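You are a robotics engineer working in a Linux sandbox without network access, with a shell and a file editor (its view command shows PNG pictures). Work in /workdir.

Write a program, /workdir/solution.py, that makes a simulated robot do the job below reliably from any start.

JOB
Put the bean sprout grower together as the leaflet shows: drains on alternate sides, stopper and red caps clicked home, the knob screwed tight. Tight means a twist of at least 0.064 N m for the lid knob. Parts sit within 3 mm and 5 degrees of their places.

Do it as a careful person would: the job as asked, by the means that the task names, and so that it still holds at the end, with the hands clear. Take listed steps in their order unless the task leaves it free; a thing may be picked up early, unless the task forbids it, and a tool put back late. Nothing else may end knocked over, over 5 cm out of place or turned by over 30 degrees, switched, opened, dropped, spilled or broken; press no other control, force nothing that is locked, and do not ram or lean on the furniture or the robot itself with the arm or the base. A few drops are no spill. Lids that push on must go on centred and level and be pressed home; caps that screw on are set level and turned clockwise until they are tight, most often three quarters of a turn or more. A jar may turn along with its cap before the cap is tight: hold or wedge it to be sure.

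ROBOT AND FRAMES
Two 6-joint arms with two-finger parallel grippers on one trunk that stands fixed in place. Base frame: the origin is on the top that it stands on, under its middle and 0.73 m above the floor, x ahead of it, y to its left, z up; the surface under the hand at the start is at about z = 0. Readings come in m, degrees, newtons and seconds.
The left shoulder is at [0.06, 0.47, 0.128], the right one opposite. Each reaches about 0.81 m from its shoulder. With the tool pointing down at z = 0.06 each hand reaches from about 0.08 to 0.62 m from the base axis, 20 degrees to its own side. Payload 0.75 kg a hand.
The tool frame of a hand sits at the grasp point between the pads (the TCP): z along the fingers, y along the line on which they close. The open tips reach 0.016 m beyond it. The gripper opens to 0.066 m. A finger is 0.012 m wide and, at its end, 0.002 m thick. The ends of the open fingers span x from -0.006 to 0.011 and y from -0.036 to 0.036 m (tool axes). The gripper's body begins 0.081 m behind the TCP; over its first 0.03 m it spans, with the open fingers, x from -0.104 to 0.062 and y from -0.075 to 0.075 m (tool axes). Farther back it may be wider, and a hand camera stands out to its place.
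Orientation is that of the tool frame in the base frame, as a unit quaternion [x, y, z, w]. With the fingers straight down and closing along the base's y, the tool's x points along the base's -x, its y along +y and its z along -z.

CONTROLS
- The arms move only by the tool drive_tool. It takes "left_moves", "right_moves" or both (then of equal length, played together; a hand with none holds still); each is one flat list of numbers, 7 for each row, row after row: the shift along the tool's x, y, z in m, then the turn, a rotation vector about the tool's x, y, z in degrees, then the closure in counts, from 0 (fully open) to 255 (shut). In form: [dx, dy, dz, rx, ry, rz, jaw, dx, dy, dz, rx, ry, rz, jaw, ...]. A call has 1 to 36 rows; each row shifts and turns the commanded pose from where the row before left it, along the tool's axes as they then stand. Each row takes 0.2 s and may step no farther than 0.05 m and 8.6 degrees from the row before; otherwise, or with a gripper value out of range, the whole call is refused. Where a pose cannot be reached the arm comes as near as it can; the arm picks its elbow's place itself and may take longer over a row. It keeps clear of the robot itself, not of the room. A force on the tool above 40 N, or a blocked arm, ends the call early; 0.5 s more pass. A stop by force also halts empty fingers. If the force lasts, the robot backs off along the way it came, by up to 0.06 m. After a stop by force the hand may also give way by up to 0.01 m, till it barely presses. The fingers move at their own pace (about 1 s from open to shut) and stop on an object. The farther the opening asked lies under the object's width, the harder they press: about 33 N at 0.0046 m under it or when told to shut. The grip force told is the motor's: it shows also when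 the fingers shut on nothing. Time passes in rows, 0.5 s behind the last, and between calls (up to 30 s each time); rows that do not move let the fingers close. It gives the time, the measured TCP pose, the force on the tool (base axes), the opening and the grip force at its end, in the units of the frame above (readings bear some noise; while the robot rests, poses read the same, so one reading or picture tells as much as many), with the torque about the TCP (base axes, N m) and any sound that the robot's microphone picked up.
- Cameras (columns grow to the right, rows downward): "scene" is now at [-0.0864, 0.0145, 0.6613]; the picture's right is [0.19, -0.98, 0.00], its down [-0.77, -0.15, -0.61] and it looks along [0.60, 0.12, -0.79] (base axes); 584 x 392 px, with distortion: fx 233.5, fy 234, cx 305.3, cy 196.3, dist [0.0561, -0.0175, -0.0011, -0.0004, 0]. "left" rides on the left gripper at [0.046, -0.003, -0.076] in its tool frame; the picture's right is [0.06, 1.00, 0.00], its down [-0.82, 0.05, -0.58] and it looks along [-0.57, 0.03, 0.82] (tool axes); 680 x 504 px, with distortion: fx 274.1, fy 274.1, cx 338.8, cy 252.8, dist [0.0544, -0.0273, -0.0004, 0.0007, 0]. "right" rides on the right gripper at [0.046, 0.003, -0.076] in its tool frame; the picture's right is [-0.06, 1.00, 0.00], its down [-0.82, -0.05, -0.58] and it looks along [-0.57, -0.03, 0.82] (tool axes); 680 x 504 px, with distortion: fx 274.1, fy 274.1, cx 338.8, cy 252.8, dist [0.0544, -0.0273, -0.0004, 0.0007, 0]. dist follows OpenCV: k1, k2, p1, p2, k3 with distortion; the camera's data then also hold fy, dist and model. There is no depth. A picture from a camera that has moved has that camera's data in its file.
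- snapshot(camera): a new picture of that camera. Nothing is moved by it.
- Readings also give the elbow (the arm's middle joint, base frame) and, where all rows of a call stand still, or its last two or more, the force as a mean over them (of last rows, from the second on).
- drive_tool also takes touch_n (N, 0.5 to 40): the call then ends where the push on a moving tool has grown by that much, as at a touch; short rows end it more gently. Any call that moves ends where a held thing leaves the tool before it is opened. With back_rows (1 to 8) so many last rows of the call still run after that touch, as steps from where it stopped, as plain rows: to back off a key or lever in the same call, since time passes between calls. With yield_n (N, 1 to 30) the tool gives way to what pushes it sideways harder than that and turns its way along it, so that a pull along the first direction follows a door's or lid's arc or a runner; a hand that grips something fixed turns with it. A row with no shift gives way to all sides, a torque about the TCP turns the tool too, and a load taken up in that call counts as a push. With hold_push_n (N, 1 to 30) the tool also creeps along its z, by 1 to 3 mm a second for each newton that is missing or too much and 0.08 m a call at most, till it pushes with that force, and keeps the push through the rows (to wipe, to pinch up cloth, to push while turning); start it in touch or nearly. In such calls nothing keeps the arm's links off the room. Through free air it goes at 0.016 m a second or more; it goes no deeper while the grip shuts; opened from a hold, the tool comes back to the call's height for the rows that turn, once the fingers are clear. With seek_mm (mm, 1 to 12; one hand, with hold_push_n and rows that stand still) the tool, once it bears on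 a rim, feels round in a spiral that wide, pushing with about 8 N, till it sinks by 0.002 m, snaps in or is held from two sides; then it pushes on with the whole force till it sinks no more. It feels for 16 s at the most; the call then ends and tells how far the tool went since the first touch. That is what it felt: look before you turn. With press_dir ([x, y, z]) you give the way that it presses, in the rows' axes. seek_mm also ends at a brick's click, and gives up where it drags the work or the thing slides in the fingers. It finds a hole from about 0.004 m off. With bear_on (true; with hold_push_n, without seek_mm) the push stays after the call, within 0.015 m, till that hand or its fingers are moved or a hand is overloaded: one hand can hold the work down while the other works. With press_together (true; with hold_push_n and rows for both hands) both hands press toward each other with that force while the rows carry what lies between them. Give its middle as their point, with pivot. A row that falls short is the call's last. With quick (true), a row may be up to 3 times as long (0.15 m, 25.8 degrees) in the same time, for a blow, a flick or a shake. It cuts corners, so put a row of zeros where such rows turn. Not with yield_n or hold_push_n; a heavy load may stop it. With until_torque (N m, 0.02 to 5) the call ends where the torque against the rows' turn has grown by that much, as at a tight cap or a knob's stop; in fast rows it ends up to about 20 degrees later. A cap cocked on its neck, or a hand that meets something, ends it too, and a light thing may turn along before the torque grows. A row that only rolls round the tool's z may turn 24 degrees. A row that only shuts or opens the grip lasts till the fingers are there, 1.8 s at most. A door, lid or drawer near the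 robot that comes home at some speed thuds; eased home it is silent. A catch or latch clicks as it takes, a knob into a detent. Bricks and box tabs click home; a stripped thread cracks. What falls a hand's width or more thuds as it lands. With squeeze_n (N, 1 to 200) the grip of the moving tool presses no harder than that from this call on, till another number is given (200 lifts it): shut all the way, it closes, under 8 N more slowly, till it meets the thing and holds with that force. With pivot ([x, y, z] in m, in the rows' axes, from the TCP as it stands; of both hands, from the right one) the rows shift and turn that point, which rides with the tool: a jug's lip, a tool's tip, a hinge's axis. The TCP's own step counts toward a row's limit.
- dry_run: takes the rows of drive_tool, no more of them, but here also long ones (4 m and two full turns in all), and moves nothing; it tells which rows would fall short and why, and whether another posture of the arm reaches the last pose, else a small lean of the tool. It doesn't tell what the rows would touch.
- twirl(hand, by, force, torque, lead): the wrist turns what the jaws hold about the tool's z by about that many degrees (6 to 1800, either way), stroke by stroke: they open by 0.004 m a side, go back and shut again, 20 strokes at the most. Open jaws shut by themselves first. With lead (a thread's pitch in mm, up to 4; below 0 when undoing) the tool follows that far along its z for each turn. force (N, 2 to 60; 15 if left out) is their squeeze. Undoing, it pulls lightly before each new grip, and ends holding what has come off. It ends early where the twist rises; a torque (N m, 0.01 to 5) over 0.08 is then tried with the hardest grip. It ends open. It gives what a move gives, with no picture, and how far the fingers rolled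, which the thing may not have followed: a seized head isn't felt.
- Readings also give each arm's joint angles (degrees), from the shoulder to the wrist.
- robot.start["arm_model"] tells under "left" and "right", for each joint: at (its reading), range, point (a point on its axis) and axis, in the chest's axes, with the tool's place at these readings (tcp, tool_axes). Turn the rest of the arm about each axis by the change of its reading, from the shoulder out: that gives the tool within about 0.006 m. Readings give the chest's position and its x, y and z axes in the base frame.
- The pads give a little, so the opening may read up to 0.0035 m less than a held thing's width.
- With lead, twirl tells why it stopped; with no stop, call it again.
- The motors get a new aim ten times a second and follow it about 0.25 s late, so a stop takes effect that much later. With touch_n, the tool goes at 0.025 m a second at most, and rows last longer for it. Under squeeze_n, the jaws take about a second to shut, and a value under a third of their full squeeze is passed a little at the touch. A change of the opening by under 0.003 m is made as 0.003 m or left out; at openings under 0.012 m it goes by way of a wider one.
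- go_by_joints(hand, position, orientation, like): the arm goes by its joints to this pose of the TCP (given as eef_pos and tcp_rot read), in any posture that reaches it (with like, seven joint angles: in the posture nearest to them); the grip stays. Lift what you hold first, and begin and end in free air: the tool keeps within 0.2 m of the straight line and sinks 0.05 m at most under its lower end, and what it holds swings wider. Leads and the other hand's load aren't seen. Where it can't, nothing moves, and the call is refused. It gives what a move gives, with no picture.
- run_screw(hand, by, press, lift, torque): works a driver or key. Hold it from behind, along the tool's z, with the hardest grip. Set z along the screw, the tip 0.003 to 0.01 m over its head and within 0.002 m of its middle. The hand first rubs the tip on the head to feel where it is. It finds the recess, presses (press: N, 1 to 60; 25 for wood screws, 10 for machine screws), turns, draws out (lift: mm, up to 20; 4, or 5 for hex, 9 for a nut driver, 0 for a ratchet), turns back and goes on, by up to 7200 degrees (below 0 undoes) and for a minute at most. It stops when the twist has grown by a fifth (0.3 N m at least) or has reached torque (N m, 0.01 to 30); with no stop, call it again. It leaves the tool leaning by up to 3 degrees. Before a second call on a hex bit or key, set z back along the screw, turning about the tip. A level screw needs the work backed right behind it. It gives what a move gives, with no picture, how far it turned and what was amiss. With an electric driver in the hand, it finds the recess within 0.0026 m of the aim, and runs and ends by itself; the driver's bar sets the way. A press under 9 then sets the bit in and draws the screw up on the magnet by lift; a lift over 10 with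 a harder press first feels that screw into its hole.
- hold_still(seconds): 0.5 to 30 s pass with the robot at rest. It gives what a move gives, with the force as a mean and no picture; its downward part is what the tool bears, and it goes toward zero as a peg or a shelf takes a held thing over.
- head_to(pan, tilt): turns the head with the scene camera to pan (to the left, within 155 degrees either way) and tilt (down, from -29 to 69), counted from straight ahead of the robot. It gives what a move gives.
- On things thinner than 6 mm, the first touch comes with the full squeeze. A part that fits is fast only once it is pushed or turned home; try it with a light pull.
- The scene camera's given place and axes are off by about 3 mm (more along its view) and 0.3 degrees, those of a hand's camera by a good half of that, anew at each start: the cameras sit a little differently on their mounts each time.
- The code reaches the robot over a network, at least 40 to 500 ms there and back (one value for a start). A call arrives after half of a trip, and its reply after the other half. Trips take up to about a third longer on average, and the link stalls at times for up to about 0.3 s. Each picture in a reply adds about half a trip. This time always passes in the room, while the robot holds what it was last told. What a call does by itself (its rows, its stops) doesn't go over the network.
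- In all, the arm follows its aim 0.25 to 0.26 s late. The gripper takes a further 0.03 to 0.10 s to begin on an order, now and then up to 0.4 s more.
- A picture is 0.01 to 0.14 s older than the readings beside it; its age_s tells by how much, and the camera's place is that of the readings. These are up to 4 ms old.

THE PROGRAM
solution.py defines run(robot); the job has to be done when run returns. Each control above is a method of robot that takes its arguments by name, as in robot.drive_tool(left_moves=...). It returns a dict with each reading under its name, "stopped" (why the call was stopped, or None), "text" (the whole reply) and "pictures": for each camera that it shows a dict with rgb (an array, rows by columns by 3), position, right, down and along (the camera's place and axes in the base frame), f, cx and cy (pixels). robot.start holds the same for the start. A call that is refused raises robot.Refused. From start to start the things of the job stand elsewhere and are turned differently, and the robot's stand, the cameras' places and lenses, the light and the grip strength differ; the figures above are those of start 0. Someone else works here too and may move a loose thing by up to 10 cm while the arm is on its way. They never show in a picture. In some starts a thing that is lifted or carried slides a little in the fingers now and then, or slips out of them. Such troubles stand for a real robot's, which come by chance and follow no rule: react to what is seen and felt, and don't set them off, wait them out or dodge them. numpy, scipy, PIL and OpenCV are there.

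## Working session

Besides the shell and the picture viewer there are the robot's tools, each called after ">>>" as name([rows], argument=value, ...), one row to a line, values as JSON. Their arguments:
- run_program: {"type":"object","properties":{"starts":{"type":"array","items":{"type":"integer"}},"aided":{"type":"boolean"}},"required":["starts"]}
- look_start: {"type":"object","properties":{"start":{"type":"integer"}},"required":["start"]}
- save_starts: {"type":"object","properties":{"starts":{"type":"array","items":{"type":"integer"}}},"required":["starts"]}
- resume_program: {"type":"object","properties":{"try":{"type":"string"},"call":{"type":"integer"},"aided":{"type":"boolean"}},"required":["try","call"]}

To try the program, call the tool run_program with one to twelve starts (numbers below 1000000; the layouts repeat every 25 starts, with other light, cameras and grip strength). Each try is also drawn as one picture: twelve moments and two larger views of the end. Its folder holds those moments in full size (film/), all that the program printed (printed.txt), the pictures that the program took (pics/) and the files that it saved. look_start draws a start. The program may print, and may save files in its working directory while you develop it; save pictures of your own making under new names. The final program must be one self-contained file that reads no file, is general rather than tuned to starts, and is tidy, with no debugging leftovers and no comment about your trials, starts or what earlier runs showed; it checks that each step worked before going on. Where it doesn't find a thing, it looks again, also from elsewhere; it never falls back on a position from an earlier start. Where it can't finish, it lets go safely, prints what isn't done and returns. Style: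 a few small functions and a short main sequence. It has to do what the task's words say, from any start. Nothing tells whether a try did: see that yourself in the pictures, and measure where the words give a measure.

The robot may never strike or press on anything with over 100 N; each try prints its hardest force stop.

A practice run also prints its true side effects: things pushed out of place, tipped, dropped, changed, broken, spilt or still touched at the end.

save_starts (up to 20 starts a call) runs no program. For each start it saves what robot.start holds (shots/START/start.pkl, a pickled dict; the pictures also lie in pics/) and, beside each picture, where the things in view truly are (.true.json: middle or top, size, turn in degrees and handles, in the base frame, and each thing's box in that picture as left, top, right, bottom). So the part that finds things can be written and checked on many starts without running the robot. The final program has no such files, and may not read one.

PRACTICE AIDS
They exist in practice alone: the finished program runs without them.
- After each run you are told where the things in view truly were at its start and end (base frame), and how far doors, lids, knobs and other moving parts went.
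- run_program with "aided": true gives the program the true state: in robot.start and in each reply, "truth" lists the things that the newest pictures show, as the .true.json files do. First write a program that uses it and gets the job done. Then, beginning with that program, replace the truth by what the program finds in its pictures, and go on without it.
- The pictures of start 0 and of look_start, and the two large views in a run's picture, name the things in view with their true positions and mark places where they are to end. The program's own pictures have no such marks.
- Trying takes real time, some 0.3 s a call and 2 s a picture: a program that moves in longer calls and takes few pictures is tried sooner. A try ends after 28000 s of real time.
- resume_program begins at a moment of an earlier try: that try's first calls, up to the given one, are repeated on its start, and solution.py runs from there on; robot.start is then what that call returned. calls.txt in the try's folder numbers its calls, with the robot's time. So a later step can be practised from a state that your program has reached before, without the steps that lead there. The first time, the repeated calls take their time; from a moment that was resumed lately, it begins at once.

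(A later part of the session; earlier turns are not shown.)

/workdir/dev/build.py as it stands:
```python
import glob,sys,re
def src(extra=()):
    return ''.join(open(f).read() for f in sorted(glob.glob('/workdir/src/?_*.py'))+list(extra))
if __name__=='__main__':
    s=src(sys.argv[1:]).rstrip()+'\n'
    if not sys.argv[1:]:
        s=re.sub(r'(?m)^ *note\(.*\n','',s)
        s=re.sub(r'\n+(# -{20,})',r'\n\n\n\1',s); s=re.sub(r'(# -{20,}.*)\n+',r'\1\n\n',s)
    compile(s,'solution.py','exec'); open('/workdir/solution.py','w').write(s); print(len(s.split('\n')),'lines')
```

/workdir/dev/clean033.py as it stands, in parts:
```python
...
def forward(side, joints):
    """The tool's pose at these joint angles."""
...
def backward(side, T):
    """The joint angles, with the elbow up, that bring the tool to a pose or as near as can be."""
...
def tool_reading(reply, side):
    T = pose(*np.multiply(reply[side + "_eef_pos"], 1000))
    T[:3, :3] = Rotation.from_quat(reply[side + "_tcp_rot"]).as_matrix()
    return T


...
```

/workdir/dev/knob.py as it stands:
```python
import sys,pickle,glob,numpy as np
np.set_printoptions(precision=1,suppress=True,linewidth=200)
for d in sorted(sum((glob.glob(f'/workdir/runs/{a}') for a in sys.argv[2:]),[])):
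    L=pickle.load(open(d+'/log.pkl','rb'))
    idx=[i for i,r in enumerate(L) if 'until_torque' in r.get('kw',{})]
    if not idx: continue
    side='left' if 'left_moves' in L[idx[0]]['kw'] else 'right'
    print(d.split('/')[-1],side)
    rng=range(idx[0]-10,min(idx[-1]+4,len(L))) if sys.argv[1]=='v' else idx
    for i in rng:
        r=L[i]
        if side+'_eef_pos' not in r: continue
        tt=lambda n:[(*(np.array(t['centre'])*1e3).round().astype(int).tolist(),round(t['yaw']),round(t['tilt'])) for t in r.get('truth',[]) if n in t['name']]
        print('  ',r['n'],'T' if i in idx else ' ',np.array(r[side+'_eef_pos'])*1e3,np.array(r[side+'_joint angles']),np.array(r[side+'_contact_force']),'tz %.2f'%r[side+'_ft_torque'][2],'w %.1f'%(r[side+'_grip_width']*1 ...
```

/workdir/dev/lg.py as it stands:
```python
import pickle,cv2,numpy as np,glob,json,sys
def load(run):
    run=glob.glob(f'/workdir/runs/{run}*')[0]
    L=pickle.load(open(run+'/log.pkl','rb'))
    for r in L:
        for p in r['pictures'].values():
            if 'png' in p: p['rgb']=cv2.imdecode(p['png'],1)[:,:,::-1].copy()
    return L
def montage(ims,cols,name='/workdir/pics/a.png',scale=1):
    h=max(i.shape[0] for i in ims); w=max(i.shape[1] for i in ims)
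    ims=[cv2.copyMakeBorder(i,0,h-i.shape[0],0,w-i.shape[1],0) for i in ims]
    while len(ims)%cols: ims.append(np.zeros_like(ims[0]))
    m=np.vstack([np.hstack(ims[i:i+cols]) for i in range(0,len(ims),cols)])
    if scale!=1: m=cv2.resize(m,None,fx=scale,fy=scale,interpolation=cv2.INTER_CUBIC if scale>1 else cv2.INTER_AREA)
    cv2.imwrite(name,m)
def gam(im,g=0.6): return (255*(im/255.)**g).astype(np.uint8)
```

```bash
cd /workdir/dev; cat > stiff2.py <<'E'
from vis import *
import glob
for d in sys.argv[1:]:
    L=pickle.load(open('/workdir/runs/'+d+'/log.pkl','rb'))
    for i,r in enumerate(L):
        if 'snap' in r['text'] and r['call']=='drive_tool':
            side='left' if 'left_moves' in r['kw'] else 'right'
            print(d,side)
            for s in L[i-5:i+2]:
                if side+'_moves' not in s['kw']: continue
                q=backward(side,tool_reading(s,side)); c=s['state']['arms'][side][1]
                print('  ',s['n'],forward(side,q)[:3,3].round(1),'q',q[1:5].round(1),'c-q',(c-q).round(2),np.array(s[side+'_contact_force']),np.array(s[side+'_ft_torque']),'SNAP' if s is r else '')
E
python3 stiff2.py 034_start341
```

```text
034_start341 left
   67 [200.6 -13.   40. ] q [35.5 73.5 -2.  72.1] c-q [-0.14  0.3  -0.6  -0.22 -0.58 -0.2 ] [0.1 1.5 1.2] [0.18 0.09 0.02] 
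   68 [200.8 -13.9  40.2] q [35.5 73.5 -2.  71.9] c-q [-0.13  0.57 -0.24 -0.22 -0.98 -0.08] [1.7 0.1 9.7] [ 0.38  0.17 -0.02] 
   69 [200.9 -14.   40. ] q [35.3 73.8 -2.1 71.3] c-q [-0.14  1.06 -0.34 -0.21 -1.03 -0.22] [-0.5  3.5 12. ] [ 0.18  0.   -0.03] 
   70 [200.9 -14.   40. ] q [35.3 73.8 -2.1 71.3] c-q [-0.14  1.34 -0.04 -0.21 -1.62 -0.22] [-1.1  7.6 14. ] [ 0.45  0.06 -0.01] 
   71 [201.1 -14.3  39.8] q [35.3 73.9 -1.9 71.2] c-q [-0.11  1.63  0.23 -0.32 -2.05 -0.15] [-0.7  7.4 20.8] [ 0.52  0.05 -0.01] 
   72 [201.1 -14.9  38.4] q [35.3 74.1 -2.1 70.7] c-q [-0.13  1.86  0.34 -0.19 -2.17 -0.12] [-1.2  8.6 24.1] [ 0.45  0.06 -0.03] SNAP
   73 [201.1 -14.6  38.4] q [35.1 74.5 -2.1 70.3] c-q [-0.03 -0.32 -0.32 -0.03 -0.44 -0.38] [  5.  -11.1   2.3] [ 0.18  0.12 -0.02] 
034_start341 right
   139 [205.  -58.5 110.3] q [18.4 87.7  1.7 74.9] c-q [-0.17  0.49 -0.12  0.14 -0.92  0.02] [-4.1 -9.4 -1.7] [ 0.21 -0.17  0.04] 
   141 [205.2 -59.3  94.6] q [20.6 87.6  1.6 75. ] c-q [-0.12  0.37  0.04  0.16 -1.07  0.09] [-2.5 -4.3 -0.3] [-0.1  -0.04 -0.01] 
   142 [204.9 -58.3  87.2] q [20.7 88.9  1.7 72.8] c-q [-0.18  0.26  1.24  0.45 -1.99 -0.47] [2.3 4.4 9.4] [-0.28  0.01  0.03] 
   143 [205.  -58.1  87.1] q [20.6 89.   1.9 72.6] c-q [-0.11  0.6   1.48  0.28 -2.39 -0.34] [ 1.5  1.1 15.5] [-0.29  0.04  0.04] 
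   144 [205.1 -58.7  86.2] q [20.4 89.6  1.8 71.9] c-q [-0.09  1.14  1.28  0.32 -2.36 -0.32] [-0.3 -0.7 18.2] [-0.33  0.02  0.04] SNAP
   145 [205.1 -58.7  86.2] q [20.4 89.6  1.8 71.9] c-q [-0.16 -0.21  0.24  0.15 -1.17 -0.07] [-1.1 -2.9 -0.7] [ 0.32  0.01 -0.02] 
034_start341 right
   220 [204.4  11.4 128.8] q [31.6 62.8  1.5 87. ] c-q [-0.07 -0.53  1.08  0.2  -1.54  0.27] [1.9 9.3 8.8] [-0.32  0.05 -0.02] 
   221 [204.5  11.5 128.7] q [31.4 63.1  1.5 86.6] c-q [-0.07 -0.26  1.38  0.2  -1.85  0.29] [ 1.8  6.4 11.6] [-0.3   0.07  0.01] 
   222 [204.5  11.4 128.5] q [30.9 64.1  1.5 85.5] c-q [-0.05  0.39  1.    0.16 -1.46  0.33] [ 2.6  6.2 14. ] [-0.31  0.02  0.03] 
   223 [204.3  11.4 128.7] q [30.5 64.7  1.6 84.9] c-q [-0.05  0.84  1.05  0.11 -1.55  0.35] [ 2.1  3.3 16.4] [-0.34  0.02  0.04] 
   224 [204.4  11.7 128.5] q [30.3 65.1  1.5 84.3] c-q [-0.07  1.15  1.25  0.16 -1.71  0.17] [ 0.9  1.7 18.5] [-0.33  0.03  0.04] 
   225 [204.6  11.4 127.7] q [30.1 65.6  1.7 83.8] c-q [ 0.02  1.46  1.35  0.01 -1.91  0.29] [-0.4 -0.2 20.1] [-0.37  0.04  0.06] SNAP
   226 [204.7  11.3 127.8] q [30.  65.7  1.6 83.7] c-q [-0.02 -0.61  0.26  0.14 -0.96  0.05] [-1.  -2.5 -2.8] [ 0.29 -0.01 -0.01] 
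034_start341 right
   308 [207.  -59.7 169.1] q [16.2 79.6  1.3 85.4] c-q [ 0.18 -1.17  0.91 -0.02 -1.16  0.2 ] [ 2.5  5.6 -0.3] [ 0.24 -0.08  0.  ] 
   309 [206.9 -59.8 169. ] q [16.1 79.7  1.2 85.2] c-q [ 0.15 -0.98  1.39  0.03 -1.71  0.17] [3.9 9.9 5.2] [-0.24  0.02  0.  ] 
   310 [207.  -59.2 168.8] q [15.9 80.1  1.3 84.6] c-q [ 0.14 -0.66  1.64  0.01 -1.78  0.18] [2.  6.8 9. ] [-0.24  0.05 -0.01] 
   311 [206.9 -59.3 168.6] q [15.5 80.7  1.3 83.8] c-q [ 0.14 -0.18  1.67 -0.01 -1.78  0.2 ] [ 3.   4.9 11.1] [-0.25  0.06  0.01] 
   312 [206.8 -59.5 168. ] q [15.1 81.5  1.3 82.9] c-q [ 0.13  0.37  1.51  0.01 -1.56  0.2 ] [ 1.1  4.9 14.8] [-0.26  0.06 -0.02] 
   313 [206.5 -60.2 167.5] q [14.7 82.   1.3 82.4] c-q [ 0.13  0.79  1.58 -0.   -1.78  0.21] [ 0.9  2.4 15.5] [-0.28  0.01 -0.03] SNAP
   314 [206.6 -60.2 167.5] q [14.8 82.   1.3 82.4] c-q [ 0.08 -0.62  0.6   0.1  -1.15  0.3 ] [-0.2  0.3  0.5] [ 0.02 -0.13  0.03] 
034_start341 left
   364 [203.1  24.3 206.4] q [23.2 61.8 -2.2 96.2] c-q [ 0.03 -1.53 -0.03 -0.17 -0.85  0.04] [ 0.1 -1.7 -3.5] [-0.16 -0.15  0.01] 
   365 [201.5  22.7 204.5] q [23.3 62.1 -2.1 95.7] c-q [-0.05  0.28  0.08 -0.28 -0.72 -0.18] [-1.6  5.5 -1.5] [-0.15 -0.08 -0.01] 
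   366 [201.   22.7 203.9] q [23.3 62.1 -2.3 95.7] c-q [-0.08  0.21  0.08 -0.07 -0.8  -0.19] [-0.2  1.4  2. ] [ 0.04 -0.04  0.  ] 
   367 [201.1  22.2 203.5] q [23.2 62.4 -2.1 95.3] c-q [-0.    0.28  0.65 -0.23 -1.14 -0.22] [-0.4 -0.6  9.5] [0.21 0.15 0.01] 
   368 [201.3  21.8 203.4] q [23.  62.7 -2.1 94.8] c-q [ 0.01  0.42  1.19 -0.29 -1.46 -0.22] [ 0.6 -3.5 14.7] [0.29 0.12 0.01] 
   369 [201.8  21.9 202.5] q [22.6 63.5 -2.  93.9] c-q [-0.    0.74  1.28 -0.4  -1.41 -0.27] [ 2.1 -3.9 16.4] [0.25 0.11 0.02] SNAP
   370 [201.6  22.1 203.8] q [22.4 63.5 -2.  93.9] c-q [-0.04 -0.49  0.01 -0.04 -0.8  -0.22] [-2.1  5.  -3.7] [-0.21 -0.04  0.04] 
```

```bash
cd /workdir/dev; python3 knob.py v 034_start336 | sed -n 5,26p | cut -c1-170;  python3 knob.py v 031_start312 | sed -n 5,26p| cut -c1-170; python3 knob.py v 034_start343 | tail -22| cut -c1-170
```

```text
   452   [204.5 -11.2 252.2] [70.9 19.   0.  60.1  3.9 91.6 -3.5] [0.5 0.5 3. ] tz -0.03 w 28.7 lid (206, -6, 219, -89, 0) knob (205, -6, 246, -151, 0) 
   453   [204.4 -12.7 248.2] [70.7 17.5  0.  63.3  4.1 88.7 -3.9] [ 3.6 11.6  5.4] tz 0.02 w 28.7 lid (205, -7, 219, -89, 0) knob (205, -7, 242, -151, 0) 
   454   [204.5 -12.6 248.2] [70.7 17.5  0.  63.4  4.1 88.7 -3.8] [2.7 9.9 5.4] tz 0.04 w 28.7 lid (205, -7, 219, -89, 0) knob (205, -7, 242, -151, 0) 
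   455   [204.4 -12.8 248.3] [70.7 17.5  0.  63.4  4.1 88.7 -3.8] [-0.5 -1.1 -2.3] tz -0.02 w 38.9 lid (205, -7, 219, -89, 0) knob (205, -7, 241, -151, 0) 
   456   [205.5 -10.4 247.6] [  71.4   29.     0.    44.5    2.6  107.3 -144.9] [ -3.4 -11.7  -6.9] tz -0.02 w 38.9 lid (205, -7, 219, -89, 0) knob (205, -7, 241, -151, 0
   457   [206.  -10.3 247.5] [  71.4   29.     0.    44.4    2.5  107.3 -144.9] [-1.4 -4.4  0.2] tz 0.04 w 27.4 lid (205, -8, 219, -89, 0) knob (205, -8, 241, -156, 0) 
   458   [206.3  -9.5 247.2] [  71.4   28.6    0.    45.2    2.4  106.4 -144.9] [ 3.2  7.5 14. ] tz 0.05 w 27.4 lid (205, -7, 219, -89, 0) knob (205, -7, 241, -157, 0) 
   459 T [205.3  -8.8 245.7] [ 71.5  28.6   0.   45.6   2.6 106.1 142.8] [ 2.7  9.3 12.3] tz 0.03 w 27.1 lid (207, -7, 219, -90, 0) knob (207, -7, 240, -87, 0) 
   460   [205.2  -8.8 247.8] [ 71.5  28.5   0.   45.2   2.6 106.3 142.8] [ -3.6 -10.4  -6.9] tz -0.03 w 27.1 lid (207, -7, 221, -89, 1) knob (207, -7, 243, -88, 1) 
   461   [205.4  -8.7 247.8] [ 71.5  28.5   0.   45.2   2.6 106.2 142.8] [-0.3 -2.1 -1.5] tz 0.02 w 38.9 lid (207, -7, 219, -89, 0) knob (207, -7, 240, -88, 0) 
   462   [205.3  -9.5 246.6] [  71.4   29.3    0.    44.2    2.8  107.4 -144.7] [ -3.5 -12.   -6.1] tz -0.01 w 38.9 lid (207, -7, 219, -89, 0) knob (207, -7, 240, -88, 0)
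   463   [205.3  -9.5 246.5] [  71.4   29.3    0.    44.1    2.8  107.5 -144.8] [-3.5 -9.9 -5. ] tz 0.00 w 38.9 lid (207, -7, 219, -89, 0) knob (207, -7, 240, -88, 0) 
   464   [204.9  -9.8 246.7] [  71.3   28.9    0.    44.8    3.   107.  -145.1] [ 4.3 11.2  3. ] tz -0.06 w 38.9 lid (207, -7, 219, -89, 0) knob (207, -7, 240, -88, 0) 
   465   [205.7 -10.4 247.8] [  71.2   28.6    0.    45.1    3.1  106.8 -145.1] [ 4.7 15.   4.8] tz -0.05 w 28.4 lid (206, -6, 219, -89, 0) knob (206, -6, 241, -87, 0) 
   466   [205.7 -10.6 247.5] [  71.2   27.8    0.    46.5    3.1  105.6 -145.1] [ 5.7 13.5  7.5] tz -0.01 w 28.1 lid (206, -6, 219, -89, 0) knob (206, -6, 240, -84, 0) 
   467 T [203.6 -11.5 250.6] [ 71.4  27.6   0.   46.2   3.1 106.1 142.7] [2.1 6.  2.6] tz 0.02 w 27.1 lid (204, -8, 223, -90, 1) knob (204, -8, 244, -7, 1) 
   468   [203.5 -11.4 250.6] [ 71.4  27.6   0.   46.2   3.2 106.  142.7] [-0.3 -0.4 -2.6] tz -0.01 w 27.1 lid (204, -8, 223, -89, 1) knob (204, -8, 244, -7, 1) 
   469   [203.5 -11.5 250.7] [ 71.4  27.6   0.   46.2   3.2 106.  142.7] [ 0.4 -0.1 -2.4] tz -0.01 w 39.3 lid (206, -8, 219, -90, 0) knob (206, -8, 239, -8, 0) 
   470   [205.1 -10.9 245.6] [  71.6   28.7    0.    45.3    2.2  107.  -144.8] [-3.  -9.9 -5.9] tz 0.06 w 39.3 lid (206, -8, 219, -90, 0) knob (206, -8, 239, -8, 0) 
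   471   [205.1 -10.9 245.6] [  71.6   28.7    0.    45.2    2.2  107.  -144.9] [ -2.8 -10.7  -4.8] tz -0.02 w 39.3 lid (206, -8, 219, -90, 0) knob (206, -8, 239, -8, 0) 
   472   [204.5 -10.6 245.7] [  71.6   28.8    0.    45.2    2.5  107.  -144.9] [-0.6 -2.7 -0.8] tz -0.01 w 39.3 lid (206, -8, 219, -90, 0) knob (206, -8, 239, -8, 0) 
   473   [203.  -10.  245.5] [  71.6   28.8    0.    45.2    2.9  106.9 -144.9] [ -3.4 -11.2  -5.9] tz -0.07 w 39.3 lid (206, -8, 219, -90, 0) knob (206, -8, 239, -8, 0) 
   385   [204.  -18.5 251.4] [  76.4   10.9    0.    73.7  -10.1   78.2 -144.1] [-0.1 -0.4 -1.2] tz -0.07 w 38.7 lid (203, -16, 219, -89, 0) knob (203, -16, 241, -52, 0) 
   386   [207.4 -13.7 247.4] [  72.3   27.6    0.    46.7   -0.4  106.  -145. ] [ -3.6 -12.3  -7.3] tz 0.00 w 38.7 lid (203, -16, 219, -89, 0) knob (203, -16, 241, -52, 0
   387   [205.9 -15.5 252.9] [  72.3   27.2    0.    46.4   -0.1  106.5 -145. ] [ 4.1 12.2  4.4] tz -0.03 w 38.7 lid (203, -16, 219, -89, 0) knob (203, -16, 241, -52, 0) 
   388   [205.9 -15.5 253.1] [  72.3   27.2    0.    46.4   -0.1  106.5 -145. ] [ 3.4 11.8  4.6] tz -0.01 w 38.7 lid (203, -16, 219, -89, 0) knob (203, -16, 241, -52, 0) 
   389   [206.2 -15.3 253.2] [  72.2   26.8    0.    47.     0.   105.9 -145. ] [ 5.1 16.2  6.3] tz 0.02 w 38.7 lid (203, -16, 219, -89, 0) knob (203, -16, 241, -52, 0) 
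   390   [206.6 -15.6 253.3] [  72.1   26.7    0.    47.     0.   105.9 -145. ] [ 3.8 11.8  2.7] tz 0.00 w 28.5 lid (203, -16, 219, -89, 0) knob (203, -16, 241, -52, 0) 
   391   [206.5 -15.8 253.1] [  72.1   26.1    0.    48.2    0.   104.8 -145. ] [ 4.5 15.2  8.9] tz 0.03 w 28.5 lid (202, -16, 219, -89, 0) knob (202, -16, 241, -52, 0) 
   392 T [204.  -17.2 254.6] [ 72.2  25.5   0.   48.9   0.3 104.6 142.6] [-4.  -8.4 -0.9] tz 0.00 w 27.9 lid (204, -19, 222, -89, 2) knob (205, -20, 243, 24, 2) 
   393   [204.3 -16.7 258.6] [ 72.2  25.5   0.   48.1   0.3 104.9 142.9] [ -4.3 -12.6  -7.1] tz 0.02 w 27.9 lid (204, -18, 226, -89, 2) knob (205, -19, 247, 24, 2) 
   394   [204.5 -16.7 258.7] [ 72.2  25.5   0.   48.    0.2 105.  142.9] [-2.5 -9.9 -5.9] tz 0.03 w 38.9 lid (204, -18, 219, -89, 0) knob (204, -18, 240, 24, 0) 
   395   [207.5 -12.5 246.7] [  72.3   27.9    0.    46.4   -0.5  105.9 -144.9] [3.2 6.  4.1] tz 0.02 w 38.9 lid (205, -16, 219, -89, 0) knob (205, -16, 241, 69, 0) 
   396   [207.5 -12.5 246.4] [  72.3   27.9    0.    46.5   -0.5  105.9 -144.9] [1.1 6.3 4.6] tz 0.00 w 38.9 lid (205, -16, 219, -89, 0) knob (205, -16, 241, 69, 0) 
   397   [205.1 -17.7 251.6] [  72.2   26.7    0.    47.4    0.   106.3 -144.9] [ 4.6 15.2  5.9] tz -0.02 w 38.9 lid (205, -16, 219, -89, 0) knob (205, -16, 241, 69, 0) 
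   398   [207.4 -15.2 238.3] [  72.2   27.8    0.    48.3   -0.4  105.5 -145. ] [-3.  -6.5 -2. ] tz -0.03 w 38.9 lid (205, -16, 219, -89, 0) knob (205, -16, 241, 69, 0) 
   399   [206.4 -15.9 256.2] [  72.2   26.9    0.    46.2   -0.1  106.6 -145.4] [-0.2 -0.6 -4.8] tz -0.03 w 38.9 lid (205, -16, 219, -89, 0) knob (205, -16, 241, 69, 0) 
   400   [206.6 -16.3 257. ] [  72.1   26.8    0.    46.1    0.   106.6 -145.5] [ 2.2  6.6 -0.6] tz 0.00 w 28.4 lid (204, -15, 219, -89, 0) knob (204, -15, 241, 69, 0) 
   401   [206.5 -16.3 256.7] [  72.    26.3    0.    47.1    0.1  105.7 -145.5] [ 3.2 13.6  8.4] tz -0.03 w 28.4 lid (204, -15, 219, -89, 0) knob (204, -15, 241, 69, 0) 
   402 T [204.8 -17.4 259.9] [ 72.2  25.6   0.   47.7   0.1 105.4 142.4] [-2.8 -9.2 -7. ] tz 0.01 w 28.5 lid (204, -17, 224, -91, 2) knob (204, -17, 244, 143, 2) 
   403   [205.2 -17.2 262.5] [ 72.2  25.6   0.   47.1   0.1 105.6 142.6] [-3.3 -9.5 -6.5] tz 0.02 w 28.5 lid (204, -16, 226, -91, 2) knob (204, -17, 247, 143, 2) 
   404   [205.2 -17.  262.9] [ 72.2  25.6   0.   47.    0.1 105.6 142.6] [-0.7 -1.8 -1.7] tz -0.01 w 39.5 lid (203, -17, 219, -89, 0) knob (203, -17, 240, 145, 0) 
   405   [205.8 -15.4 242.4] [  72.2   27.3    0.    48.3    0.1  105.4 -144.8] [0.2 3.  3.2] tz -0.01 w 39.5 lid (203, -17, 219, -89, 0) knob (203, -17, 240, 145, 0) 
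   406   [206.1 -15.  242. ] [  72.2   27.3    0.    48.3    0.   105.3 -144.8] [2.2 5.7 4.6] tz -0.01 w 39.5 lid (203, -17, 219, -89, 0) knob (203, -17, 240, 145, 0) 
   448   [206.6 -12.6 254.3] [ 72.9  26.5   0.   47.3  -1.8 104.7 138.9] [-0.4 -3.7 -3. ] tz 0.01 w 39.2 lid (207, -18, 219, -89, 0) knob (207, -18, 238, 130, 0) 
   449   [208.9 -12.5 239.5] [  72.6   27.8    0.    48.1   -1.6  104.8 -144.6] [0.6 3.4 2.3] tz -0.02 w 39.2 lid (207, -18, 219, -89, 0) knob (207, -18, 238, 130, 0) 
   450   [208.4 -12.6 239.5] [  72.6   27.8    0.    48.1   -1.5  104.8 -144.8] [-1.8 -6.5 -5.1] tz -0.01 w 39.2 lid (207, -18, 219, -89, 0) knob (207, -18, 238, 130, 0) 
   451   [207.2 -14.1 243.8] [  72.7   27.5    0.    47.6   -1.5  105.5 -145. ] [ 2.3  5.4 -1. ] tz 0.08 w 39.2 lid (207, -18, 219, -89, 0) knob (207, -18, 238, 130, 0) 
   452   [205.6 -14.3 250.3] [  72.9   26.7    0.    47.6   -1.6  105.2 -144.9] [ 5.3 15.   6.7] tz 0.01 w 39.2 lid (207, -18, 219, -89, 0) knob (207, -18, 238, 130, 0) 
   453   [205.7 -14.3 250.5] [  72.9   26.7    0.    47.6   -1.6  105.2 -144.9] [2.4 8.4 2.5] tz -0.01 w 39.2 lid (207, -18, 219, -89, 0) knob (207, -18, 238, 130, 0) 
   454   [207.1 -14.5 249.3] [  72.7   26.3    0.    48.6   -1.5  104.3 -145. ] [ 4.8 16.   6. ] tz -0.04 w 28.8 lid (207, -17, 219, -89, 0) knob (207, -17, 238, 130, 0) 
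   455   [206.9 -15.  249.2] [  72.7   25.3    0.    50.1   -1.5  102.9 -145.1] [ 3.6 14.4  9.4] tz -0.04 w 28.8 lid (207, -18, 219, -89, 0) knob (207, -18, 238, 130, 0) 
   456 T [206.6 -15.3 250.3] [  72.7   25.3    0.    49.9   -1.4  103.2 -109.2] [2.7 7.6 4. ] tz 0.06 w 28.8 lid (207, -18, 220, -90, 1) knob (207, -18, 239, 94, 1) 
   457 T [206.5 -15.9 252.5] [ 72.7  25.5   0.   49.3  -1.4 103.8  88.4] [-1.  -2.9 -2. ] tz 0.03 w 28.4 lid (206, -18, 223, -91, 1) knob (206, -19, 242, -92, 1) stopped 
   458   [206.6 -14.  251.3] [ 72.7  25.4   0.   49.6  -1.2 103.1  88.1] [2.  7.8 4.8] tz 0.04 w 28.4 lid (206, -16, 222, -91, 1) knob (206, -17, 240, -92, 1) 
   459   [207.9 -12.3 248.5] [ 72.6  25.4   0.   50.2  -1.1 102.1  88.3] [2.6 8.4 3.4] tz 0.00 w 39.2 lid (206, -18, 219, -90, 0) knob (206, -18, 238, -91, 0) 
   460   [208.4 -11.7 251.8] [  72.6   26.3    0.    48.1   -1.2  103.7 -145.4] [-0.8 -3.3 -1.6] tz 0.00 w 39.2 lid (207, -18, 219, -90, 0) knob (207, -18, 238, -91, 0) 
   461   [208.3 -12.  251.8] [  72.6   26.3    0.    48.1   -1.2  103.8 -145.4] [ -2.8 -12.1  -6.8] tz 0.04 w 39.2 lid (207, -18, 219, -90, 0) knob (207, -18, 238, -91, 0
   462   [208.3 -12.2 251.4] [  72.7   26.3    0.    48.2   -1.5  103.8 -144.9] [1.5 4.8 2.9] tz 0.03 w 39.2 lid (207, -18, 219, -90, 0) knob (207, -18, 238, -91, 0) 
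   463   [207.8 -13.8 249.6] [  72.7   26.6    0.    48.1   -1.5  104.5 -145.2] [-1.1 -3.6 -0.9] tz -0.01 w 39.2 lid (207, -18, 219, -90, 0) knob (207, -18, 238, -91, 0) 
   464   [208.  -13.5 248.7] [  72.7   26.6    0.    48.2   -1.6  104.4 -145.2] [2.1 3.4 5.9] tz 0.01 w 28.4 lid (206, -18, 219, -89, 0) knob (206, -18, 238, -91, 0) 
   465   [208.  -13.6 248.6] [  72.7   25.9    0.    49.4   -1.7  103.3 -145.1] [ 0.5  3.5 10.8] tz -0.08 w 28.4 lid (206, -18, 219, -89, 0) knob (206, -18, 238, -91, 0) 
   466 T [208.2 -13.6 248.5] [  72.7   25.9    0.    49.4   -1.8  103.3 -142.5] [-1.2 -1.  -1.4] tz -0.02 w 28.4 lid (206, -18, 219, -89, 0) knob (206, -18, 238, -90, 0) 
   467   [208.5 -13.  248.5] [  72.7   25.9    0.    49.4   -1.8  103.1 -142.3] [2.1 9.6 7.4] tz 0.01 w 28.4 lid (206, -17, 219, -89, 0) knob (206, -17, 238, -90, 0) 
   468   [209.3 -12.4 247.8] [  72.7   25.9    0.    49.6   -1.8  102.6 -142.3] [ 3.9 11.7  6.5] tz -0.04 w 40.3 lid (206, -17, 219, -89, 0) knob (206, -17, 238, -90, 0) 
   469   [209.8 -10.2 298.7] [  72.5   33.9    0.    25.2   -1.6  118.2 -142.4] [ -4.  -12.2  -7.8] tz -0.02 w 40.3 lid (206, -17, 219, -89, 0) knob (206, -17, 238, -90, 
```

```bash
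cd /workdir/dev; cat ../src/b_shapes.py; sed -n 90,140p ../src/d_kinematics.py; cat > /tmp/band.py <<'E'
import pickle,glob,numpy as np
np.set_printoptions(precision=1,suppress=True,linewidth=200)
for d in sorted(glob.glob('/workdir/runs/03[124]_*')):
    L=pickle.load(open(d+'/log.pkl','rb'))
    idx=[i for i,r in enumerate(L) if 'until_torque' in r.get('kw',{})]
    if idx:
        side='left' if 'left_moves' in L[idx[0]]['kw'] else 'right'
        print(d[-12:],*[L[i]['state']['arms'][side][2][:,[1,2,4]].T.ravel() for i in (idx[0]-12,idx[0],idx[-1])])
E
python3 /tmp/band.py
```

```text
# ---------------------------------------------------------------- shapes

class Sweep:
    """A profile of (offset, height) corners, swept round a rounded rectangle."""

    def __init__(self, half, radius, profile, centre=(0, 0)):
        self.core = np.ones(2) * half - radius
        self.radius, self.centre = radius, np.array(centre, float)
        self.profile = np.array(profile, float)
        step = np.diff(self.profile, axis=0)
        self.faces = np.c_[step[:, 1], -step[:, 0]] / norm(step, axis=1)[:, None]

    def offset(self, P):
        d = abs(P[..., :2] - self.centre) - self.core
        return norm(np.maximum(d, 0), axis=-1) + np.minimum(d.max(-1), 0) - self.radius

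    def distance(self, P):
        """How far points are from it; all that lies under its walls counts as solid."""
        offset, top = self.offset(P), self.profile[:, 1].max()
        if self.profile[-1, 1] < top:
            offset = np.maximum(offset, self.profile[-2, 0] - offset)
        d = np.stack([offset, P[..., 2] - top], -1)
        return norm(np.maximum(d, 0), axis=-1) + np.minimum(d.max(-1), 0)

    def inside(self, P):
        offset = self.offset(P)
        hit = np.zeros(offset.shape, bool)
        for (o0, z0), (o1, z1) in zip(self.profile, self.profile[1:]):
            if z0 != z1:
                t = (P[..., 2] - z0) / (z1 - z0)
                hit ^= (t >= 0) & (t < 1) & (offset < o0 + t * (o1 - o0))
        return hit

    def outline(self):
        """Points of the rectangle's core and the outward normals there."""
        points, normals = [], []
        for k in range(4):
            out = np.array([np.cos(k * np.pi / 2), np.sin(k * np.pi / 2)])
            along = np.array([-out[1], out[0]])
            reach, length = self.core[k % 2], self.core[1 - k % 2]
            count = int(length / 2.2)
            for t in (np.arange(count) + 0.5) / max(count, 1) * 2 - 1:
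                points.append(out * reach + along * length * t)
                normals.append(out)
            count = min(int(self.radius), 4) if length else min(int(2 * self.radius), 14)
            for a in (np.arange(count) + 0.5) / max(count, 1) * np.pi / 2:
                points.append(out * reach + along * length)
                normals.append(out * np.cos(a) + along * np.sin(a))
        return np.array(points) + self.centre, np.array(normals)

    def rings(self):
        """For each convex corner of the profile: its points and the normals of both faces."""
        core, out = self.outline()
        ones = np.ones(len(core))
        for (offset, z), a, b in zip(self.profile[1:], self.faces, self.faces[1:]):
            if a[0] * b[1] - a[1] * b[0] > 0:
                yield (np.c_[core + out * (self.radius + offset), z * ones],
                       np.c_[out * a[0], a[1] * ones], np.c_[out * b[0], b[1] * ones],
                       np.c_[-out[:, 1], out[:, 0], 0 * ones],
                       ones * (min(a[0], b[0]) >= 0))

    def flanks(self, eye):
        """The upright outlines of the rounded corners as seen from the eye."""
        walls = [(a, b) for a, b in zip(self.profile, self.profile[1:])
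                 if a[0] == b[0] and b[1] > a[1] + 2]
        for signs in itertools.product((-1, 1), repeat=2):
            axis = self.centre + self.core * signs
            view = eye[:2] - axis
            for ((offset, z0), (_, z1)), side in itertools.product(walls, (-1, 1)):
                radius = self.radius + offset
                angle = np.arctan2(view[1], view[0]) + side * np.arccos(min(1, radius / norm(view)))
                out = np.array([np.cos(angle), np.sin(angle)])
                if norm(view) > 1.3 * radius and min(out * signs) > 0:
                    for z in np.linspace(z0, z1, 4 + int((z1 - z0) / 4))[1:-1]:
                        yield (*(axis + out * radius), z, 0, 0, 1, *-out, 0, 2)


class Shape:
    """A kind of part, with its origin under its middle and its x toward the drain or notch."""

    def __init__(self, name, colour, half, height, sweeps, handle=(), hole=(), rim=9):
        self.name, self.colour, self.half, self.height = name, colour, half, height
        self.sweeps, self.handle, self.rim, self.round = sweeps, list(handle), rim, half < 20
        self.reach = np.hypot(1.42 * half, height) + 3
        self.waist = np.mean([sweep.profile[:, 1].max() for sweep in sweeps]) * 0.6
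        rings = [np.concatenate(column) for column in zip(*(r for s in sweeps for r in s.rings()))]
        points, a, b = rings[:3]
        free = ~self.inside(points + 0.5 * (a - b)) & ~self.inside(points + 0.5 * (b - a))
        holes = [(*ring, outer + 1) for sweep in hole for *ring, outer in sweep.rings()]
        rings = [[column[free] for column in rings]] + holes
        self.ring = [np.concatenate(column) for column in zip(*rings)]
        spread = [0] if self.round else np.linspace(20 - half, half - 20, 4)
        self.balls = np.array([(x, y, 18, 20) for x in spread for y in spread], float)

    def inside(self, P):
        return np.any([sweep.inside(P) for sweep in self.sweeps + self.handle], axis=0)

    def distance(self, P):
        return np.min([sweep.distance(P) for sweep in self.sweeps + self.handle], axis=0)

    def edges(self, eye):
        """Rows of point, tangent, way to the lit side and rank: 0 crease, 1 inner and 2 outer contour."""
        points, a, b, tangent, outer = self.ring
        view = (eye - points) / norm(eye - points, axis=1)[:, None]
        fa, fb = (a * view).sum(1), (b * view).sum(1)
        contour = fa * fb < 0
        crease = (np.minimum(fa, fb) > 0.15) & (a[:, 2] > 0.99) & (abs(b[:, 2]) < 0.01)
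        inward = np.where(contour[:, None], -(a + b), -b)
        rows = np.c_[points, tangent, inward, (1 + outer) * contour][contour | crease]
        flanks = [row for sweep in self.sweeps for row in sweep.flanks(eye)]
        return np.vstack([rows] + flanks)


def block(z0, z1, bevel=0.0):
    """The profile of a plain block, with a bevel round its top."""
    top = [(0, z1 - bevel), (-bevel, z1)] if bevel else [(0, z1)]
    return [(-1, z0), (0, z0)] + top + [(-bevel - 1, z1)]


def tray_shape(name, colour):
    shell = Sweep(62, 12, [(-4, 0), (-4, 7), (0, 7), (0, 44), (-3, 44), (-3, 8), (-4, 8)])
    return Shape(name, colour, 62, 44, [shell], rim=3)


PIPE_X, FLOOR, NESTING = 36.0, 8.0, 6.0
BASIN = Shape("basin", "cream", 68, 55, [
    Sweep(68, 18, [(-1, 0), (0, 0), (0, 55), (-8.7, 55), (-8.7, 12.6), (-10, 12.6)])],
    hole=[Sweep(9, 9, [(1, 12.6), (0, 12.6), (0, 3)])])
GREEN = tray_shape("green tray", "green")
BLUE = tray_shape("blue tray", "blue")
TRAYS = GREEN, BLUE
MESH = Shape("mesh", "white", 56, 24, [
    Sweep((39, 56), 0, block(0, 5.3), (-17, 0)),
    Sweep((17, 21.5), 0, block(0, 5.3), (39, 34.5)),
    Sweep((17, 21.5), 0, block(0, 5.3), (39, -34.5))], handle=[Sweep((18, 3.5), 0, block(5, 25))])
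LID = Shape("lid", "green", 62, 36, [
    Sweep(62, 12, [(-4, 0), (-4, 6), (0, 6), (0, 10), (-2, 12), (-3, 12)])],
    handle=[Sweep(13, 13, block(12, 25)), Sweep(5, 5, block(24, 37))])
CAP = Shape("cap", "red", 9, 24, [Sweep(9, 9, block(0, 24, 2.5))])
KNOB = Shape("knob", "wood", 15, 25, [Sweep(15, 15, block(0, 25, 3))])
STOPPER = Shape("stopper", "black", 14, 34, [
    Sweep(7, 7, block(0, 8.5)), Sweep(14, 14, block(8.5, 12)), Sweep(6.5, 6.5, block(12, 34, 1.5))], rim=0)


class Fingers:
    """The room that a hand's fingers and body take, in its tool frame, with a margin."""
    reach = 175

    def __init__(self, width):
        self.width = width

    def inside(self, P):
        depth, y = 17 - P[..., 2], abs(P[..., 1]) - self.width / 2
        body = (depth > 98) & (abs(P[..., 0] + 20) < 83) & (abs(P[..., 1]) < 75)
        return body | ((depth > 0) & (depth < 100) & (abs(P[..., 0]) < np.minimum(7 + 0.3 * depth, 26))
                       & (y > 0.08 * depth) & (y < 3.5 + 0.45 * depth))


        self.home, self.drain_known, self.in_the_way, self.tried = self.T, False, False, []

    def gap(self, balls):
        """The gap between the part and the nearest of some balls, if that is near."""
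        if (norm(balls[:, :3] - self.T[:3, 3], axis=1) - balls[:, 3]).min() > 2 * self.shape.half + 30:
            return np.inf
        return (self.shape.distance(carry(inv(self.T), balls[:, :3])) - balls[:, 3]).min()


class Sighting:
    """A part on the table as one picture shows it, for the calibration."""

    def __init__(self, camera, picture, part, fit):
        self.camera, self.part, self.given = camera, part, camera_place(picture.shot)
        self.view = inv(picture.place) @ fit.T
        floor = np.diag([0.6, 0.6, 0.8, 0.5, 0.5, 0.25]) ** 2 * max(1, norm(self.view[:3, 3]) / 220) ** 2
        self.weight = inv(np.linalg.cholesky(4 * fit.cov + floor))


def calibrate(sightings):
    """Adjusts the cameras' errors and the parts' places on the table till the sightings agree."""
    cameras = list(dict.fromkeys(s.camera for s in sightings))
    parts = list(dict.fromkeys(s.part for s in sightings))
    starts = [c.errors for c in cameras] + [np.r_[p.T[:2, 3], yaw_of(p.T)] for p in parts]
    cuts = np.cumsum([len(values) for values in starts])[:-1]

    def misses(x):
        values = dict(zip(cameras + parts, np.split(x, cuts)))
        back = {p: inv(pose(*values[p][:2], rz=values[p][2])) for p in parts}
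        places, out = {}, [values[c] / c.doubt for c in cameras]
        for s in sightings:
            key = s.given.tobytes()
            if key not in places:
                places[key] = s.camera.true_place(s.given, values[s.camera])
            miss = s.weight @ vector(back[s.part] @ places[key] @ s.view)
            out.append(miss / (1 + miss @ miss / 16) ** 0.25)
        return np.concatenate(out)

    found = np.split(least_squares(misses, np.concatenate(starts), max_nfev=8, ftol=1e-3).x, cuts)
    for camera, errors in zip(cameras, found):
        camera.errors = errors
    for part, (x, y, yaw) in zip(parts, found[len(cameras):]):
        part.T = pose(x, y, rz=yaw)


def sight_parts(camera, picture, parts, spread, solids):
    """Sightings of the square parts, in a picture whose place is in doubt by a spread."""
    square = [p for p in parts if not p.shape.round]
    move = align(picture, [(p.shape, p.T) for p in square], picture.place, np.array(spread), solids)
    picture.place = inv(move) @ picture.place
    solids = [(shape, inv(move) @ T) for shape, T in solids]
031_start307 [-1.4  0.3 -0.1  0.8 -1.3 -1. ] [-1.6  0.3 -0.1  1.4 -1.5 -1. ] [-1.7  0.5 -0.6  1.5 -1.4  0.3]
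031_start310 [-1.9 -0.2  0.3  1.  -1.2 -1. ] [-1.9 -0.2  0.3  1.  -1.4 -1. ] [-1.8  0.6 -0.6  1.5 -1.2  0.1]
031_start312 [-2.   0.2  0.6  1.  -1.3 -1.5] [-2.5  0.1  0.6  2.2 -2.2 -1.5] [-2.3 -0.7  1.2  2.3 -2.1 -1.6]
031_start313 [-2.1  0.3  0.1  1.5 -1.7 -1.3] [-2.4  0.3  0.1  2.3 -2.  -1.3] [-2.3  0.3 -0.3  2.3 -2.4 -0.2]
031_start314 [-1.4 -0.2  0.4  1.3 -1.2 -0.8] [-1.5 -0.2  0.4  1.2 -1.2 -0.7] [-1.8  0.4 -0.2  1.1 -1.2  0.1]
031_start315 [-1.8  0.6  0.   0.7 -1.4 -1.2] [-1.8  0.1  0.   1.4 -1.5 -1.3] [-1.8  0.1 -0.1  1.1 -1.2 -0.1]
031_start316 [-1.6 -0.  -0.3  0.8 -0.9 -0.7] [-1.9 -0.  -0.3  1.  -0.9 -0.7] [-1.7  0.4  0.1  1.  -1.2 -0.1]
031_start317 [-0.4  0.6 -1.   0.1 -0.1  0.5] [-0.4  1.  -1.1 -0.3  0.3  0.6] [-0.6  1.  -1.3 -0.7  0.4  0.6]
031_start318 [-1.1  0.3 -0.4  1.  -1.4 -0.5] [-1.1  0.3 -0.4  1.1 -1.3 -0.6] [-1.3  0.2 -0.9  1.  -0.8  0.5]
031_start319 [-2.1 -0.2  0.1  1.  -1.3 -0.7] [-2.2 -0.2  0.1  1.9 -1.5 -0.7] [-1.8  0.4 -0.2  1.2 -1.2  0. ]
031_start320 [-2.3  1.3  0.6  1.2 -0.7 -0.6] [-1.6  0.8 -0.3  1.2 -0.7 -0.4] [-1.3  0.7  0.2  0.7 -0.7 -0.4]
031_start321 [-1.5  0.8 -0.1  0.7 -1.1 -1. ] [-1.8  0.6 -0.1  1.1 -1.1 -1.3] [-2.   0.6 -0.2  1.5 -1.4  0. ]
032_start317 [-1.4  0.4 -0.3  0.1 -0.8 -0.5] [-1.2  0.4 -0.3  0.3 -0.6 -0.5] [-1.5  0.4 -0.3  0.7 -1.   0.1]
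032_start318 [-1.7 -0.2 -0.1  0.8 -0.4  0.2] [-1.7 -0.3 -0.1  0.8 -0.4  0.4] [-1.7  0.2 -0.  -0.   0.1  0.3]
032_start322 [-2.3 -0.4  0.9  0.8 -1.1 -1.3] [-2.  -0.4  0.8  1.  -1.2 -1.2] [-2.1  0.6 -0.   2.1 -1.9 -0.3]
032_start323 [-1.7  0.   0.3  0.4 -1.1 -0.8] [-1.7  0.1  0.1  0.4 -1.  -0.8] [-1.7  0.5 -0.7  0.7 -0.9  0.3]
032_start324 [-1.8 -0.2  0.4  1.1 -1.6 -1.3] [-1.8 -0.2  0.5  1.2 -1.6 -1.2] [-1.9  0.5 -0.4  1.5 -1.4 -0.1]
032_start325 [-1.8 -0.   0.7  1.4 -1.7 -1.4] [-1.9 -0.   0.7  1.8 -1.6 -1.3] [-1.8  0.3 -0.6  2.2 -1.9 -0.1]
032_start326 [-2.  -0.   0.2  1.1 -1.3 -0.8] [-1.9 -0.3  0.4  1.  -1.2 -0.8] [-1.9  0.3  0.2  0.9 -1.5 -0.4]
032_start327 [-1.7 -0.   0.4  1.1 -1.4 -0.8] [-1.7 -0.   0.4  1.1 -1.6 -0.8] [-2.3  0.2  0.4  2.5 -2.  -0.2]
032_start328 [-1.6 -0.2 -0.6  0.4 -0.8 -0.4] [-1.9 -0.2 -0.6  0.9 -1.  -0.4] [-1.8  0.4 -0.3  0.2 -0.8  0.3]
032_start329 [-1.4 -0.1 -0.2  0.7 -0.5  0.2] [-1.4 -0.1 -0.2  1.1 -0.2 -0.1] [-1.8  0.1  0.   1.  -0.3 -0.5]
032_start330 [-1.7  0.2  0.1  0.9 -1.5 -1.2] [-1.9  0.2  0.1  1.6 -1.5 -1.1] [-2.1  0.2 -0.3  3.  -2.4  0.2]
032_start331 [-1.7 -0.1  0.5  1.2 -1.5 -1.1] [-1.7  0.   0.2  1.2 -1.5 -0.7] [-1.4  0.6 -0.6  0.4 -1.   0.6]
034_start336 [-1.9 -0.3 -0.2  0.1 -0.7 -0.5] [-1.9 -0.3 -0.1  0.1 -0.8 -0.6] [-1.8  0.3 -0.3  0.3 -0.6 -0.4]
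034_start341 [-1.7 -0.1 -0.   1.4 -1.6 -0.9] [-2.  -0.  -0.   1.7 -1.4 -0.9] [-1.8  0.2  0.2  1.2 -1.2  0.1]
034_start343 [-1.8  0.2 -0.3  0.9 -1.3 -0.6] [-2.5  0.2 -0.3  2.1 -1.9 -0.7] [-2.2  0.7 -0.7  2.3 -2.4  0.3]
```

```bash
cd /workdir/dev; cat rp.py; cat ed.py; grep -n "sits\|=====" ../runs/034_start341/notes.txt | tail -8; grep -A3 -h "===== knob" ../runs/034_start341/notes.txt; grep -h "sits" ../runs/03[24]*/notes.txt | grep "219 yaw" | cut -c1-100
```

```text
import sys,pickle,glob,numpy as np,os
sys.path.insert(0,'/workdir'); os.chdir('/tmp')
from solution import *
class R: pass
def frames(d):
    """yields (bench,n,camera name,picture,record) for hand snapshots"""
    L=pickle.load(open(d+'/log.pkl','rb'))
    def dec(r):
        for p in r['pictures'].values(): p['rgb']=cv2.imdecode(p['png'],1)[:,:,::-1].copy()
        return r
    robot=R(); robot.start=dec(L[0]); b=Bench(robot); by={s.name:s for s in KIT}
    for i,r in enumerate(L):
        if r['call']!='snapshot' or not r.get('state',{}).get('stack'): continue
        st=r['state']; b.parts=[Part(by[n],T) for n,T in st['parts']]; b.stack=[b.parts[k] for k in st['stack']]
        for p,z,(_,T) in zip(b.parts,st['zs'],st['parts']): p.z,p.drain_known,p.home=z; p.T=T
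        for c in(b.head,b.left.camera,b.right.camera): c.errors=st['errors'][c.name]
        for a in b.arms:
            a.joints,a.command,a.band,a.width=st['arms'][a.side]; a.opening,load=st['hands'][a.side]; a.load=load and load[2] is not None and b.parts[load[2]] or None; a.grip=load and load[1]
        cam=r['kw']['camera']
        if cam=='scene': continue
        def pic(r=r,cam=cam):
            p=dict(r['pictures'][cam]); p['rgb']=cv2.imdecode(p['png'],1)[:,:,::-1].copy()
            return getattr(b,cam).camera.picture(p)
        yield b,i,cam,pic,r
if __name__=='__main__':
  for d in sorted(glob.glob('/workdir/runs/'+sys.argv[1])):
    print(d[-12:])
    for b,i,cam,pic,r in frames(d):
        w=getattr(b,cam); a=b.other(w)
        if a.load is None or a.load.shape.round or a.load.shape is BASIN: continue
        base=[p for p in b.stack if p.shape in (BASIN,*TRAYS)][-1]; p=pic(); a.load.T=a.carried
        off=apart(a.carried,base.T)
        if off>60:
            fs=[locate(p,a.load.shape,a.carried,np.multiply((3,3,3,2,2,2),k),b.solids(a.load)) for k in (1,3,6)]
            f=next((f for f in fs if f.share>0.55 and f.count>14),fs[-1])
            print('  aside',i,a.load.shape.name,'%.2f %d %.2f'%(f.share,f.count,f.score),vector(inv(a.carried)@f.T))
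        else:
            f=locate(p,base.shape,level(base.T,base.z),(4,4,2,.7,.7,2),b.solids(base))
            print('  over ',i,a.load.shape.name,'on',base.shape.name,'z %.0f'%(a.carried[2,3]-base.z),'%.2f %d %.2f'%(f.share,f.count,f.score),vector(inv(base.T)@f.T)[:3])
def sub(f,a,b):
    f=f if '/' in f else __import__('glob').glob(f'/workdir/src/{f}_*.py')[0]
    s=open(f).read(); assert s.count(a)==1,(f,s.count(a),a); open(f,'w').write(s.replace(a,b))
276:  sits [ 1.19 -0.22  0.13  0.49 -0.21  0.07] <202 -16 145 yaw -89 tilt 0>
278:===== cap 278
305:===== blue tray 316
333:  sits [-0.37 -0.69 -0.21 -0.13  0.12 -0.37] <203 -17 185 yaw 91 tilt 0>
335:===== cap 342
355:===== lid 372
379:  sits [-0.79  0.55 -0.66 -0.14 -0.06  0.07] <202 -16 219 yaw -88 tilt 0>
381:===== knob 396
===== knob 396
plan 15.092476416826928 right [ 495.37 -103.46    0.     -0.     -0.    -90.  ] grip -120.00000000000001 10.000000000000012 place 75.0
  travel right 25 cost 0.0 0.0
  find knob [ 1.84 -0.89 -1.07 -0.21  0.04  0.  ] share 0.96 count 67 score 0.55
  sits [-0.86  0.21 -0.35 -0.01  0.12 -0.06] <203 -12 219 yaw -88 tilt 0>
  sits [-2.59  0.92 -0.31 -0.32  0.12  0.13] <213 -11 219 yaw -89 tilt 0>
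  sits [-1.08  0.58 -0.38  0.02  0.16 -0.41] <215 -9 219 yaw -88 tilt 0>
  sits [-2.91 -0.59 -0.02 -0.14  0.24 -0.14] <211 -14 219 yaw -89 tilt 0>
  sits [-1.06  1.6  -0.63 -0.01  0.01 -0.3 ] <208 -11 219 yaw -89 tilt 0>
  sits [ 3.03 -0.35 -0.02 -0.22  0.12 -0.1 ] <205 -17 219 yaw -89 tilt 0>
  sits [-3.35 -0.04 -0.1  -0.22  0.11 -0.01] <207 -31 219 yaw -91 tilt 0>
  sits [-1.55  0.25 -0.39 -0.31  0.24 -0.3 ] <202 -13 219 yaw -89 tilt 0>
  sits [-1.65 -0.1  -0.3  -0.1   0.21 -0.27] <211 -38 219 yaw -88 tilt 0>
  sits [-0.44  1.38 -0.02  0.31  0.08  0.65] <209 -16 219 yaw -89 tilt 0>
  sits [-2.37  0.42 -0.31  0.04 -0.12 -0.12] <190 1 219 yaw -93 tilt 0>
  sits [-3.88  0.85 -0.21 -0.83 -0.09 -0.31] <205 -24 219 yaw -92 tilt 0>
  sits [ 0.29 -0.89 -0.29 -0.07  0.15 -0.11] <206 -6 219 yaw -89 tilt 0>
  sits [-0.79  0.55 -0.66 -0.14 -0.06  0.07] <202 -16 219 yaw -88 tilt 0>
  sits [-0.06  1.02  0.03  0.05  0.07  0.28] <207 -17 219 yaw -89 tilt 0>
```

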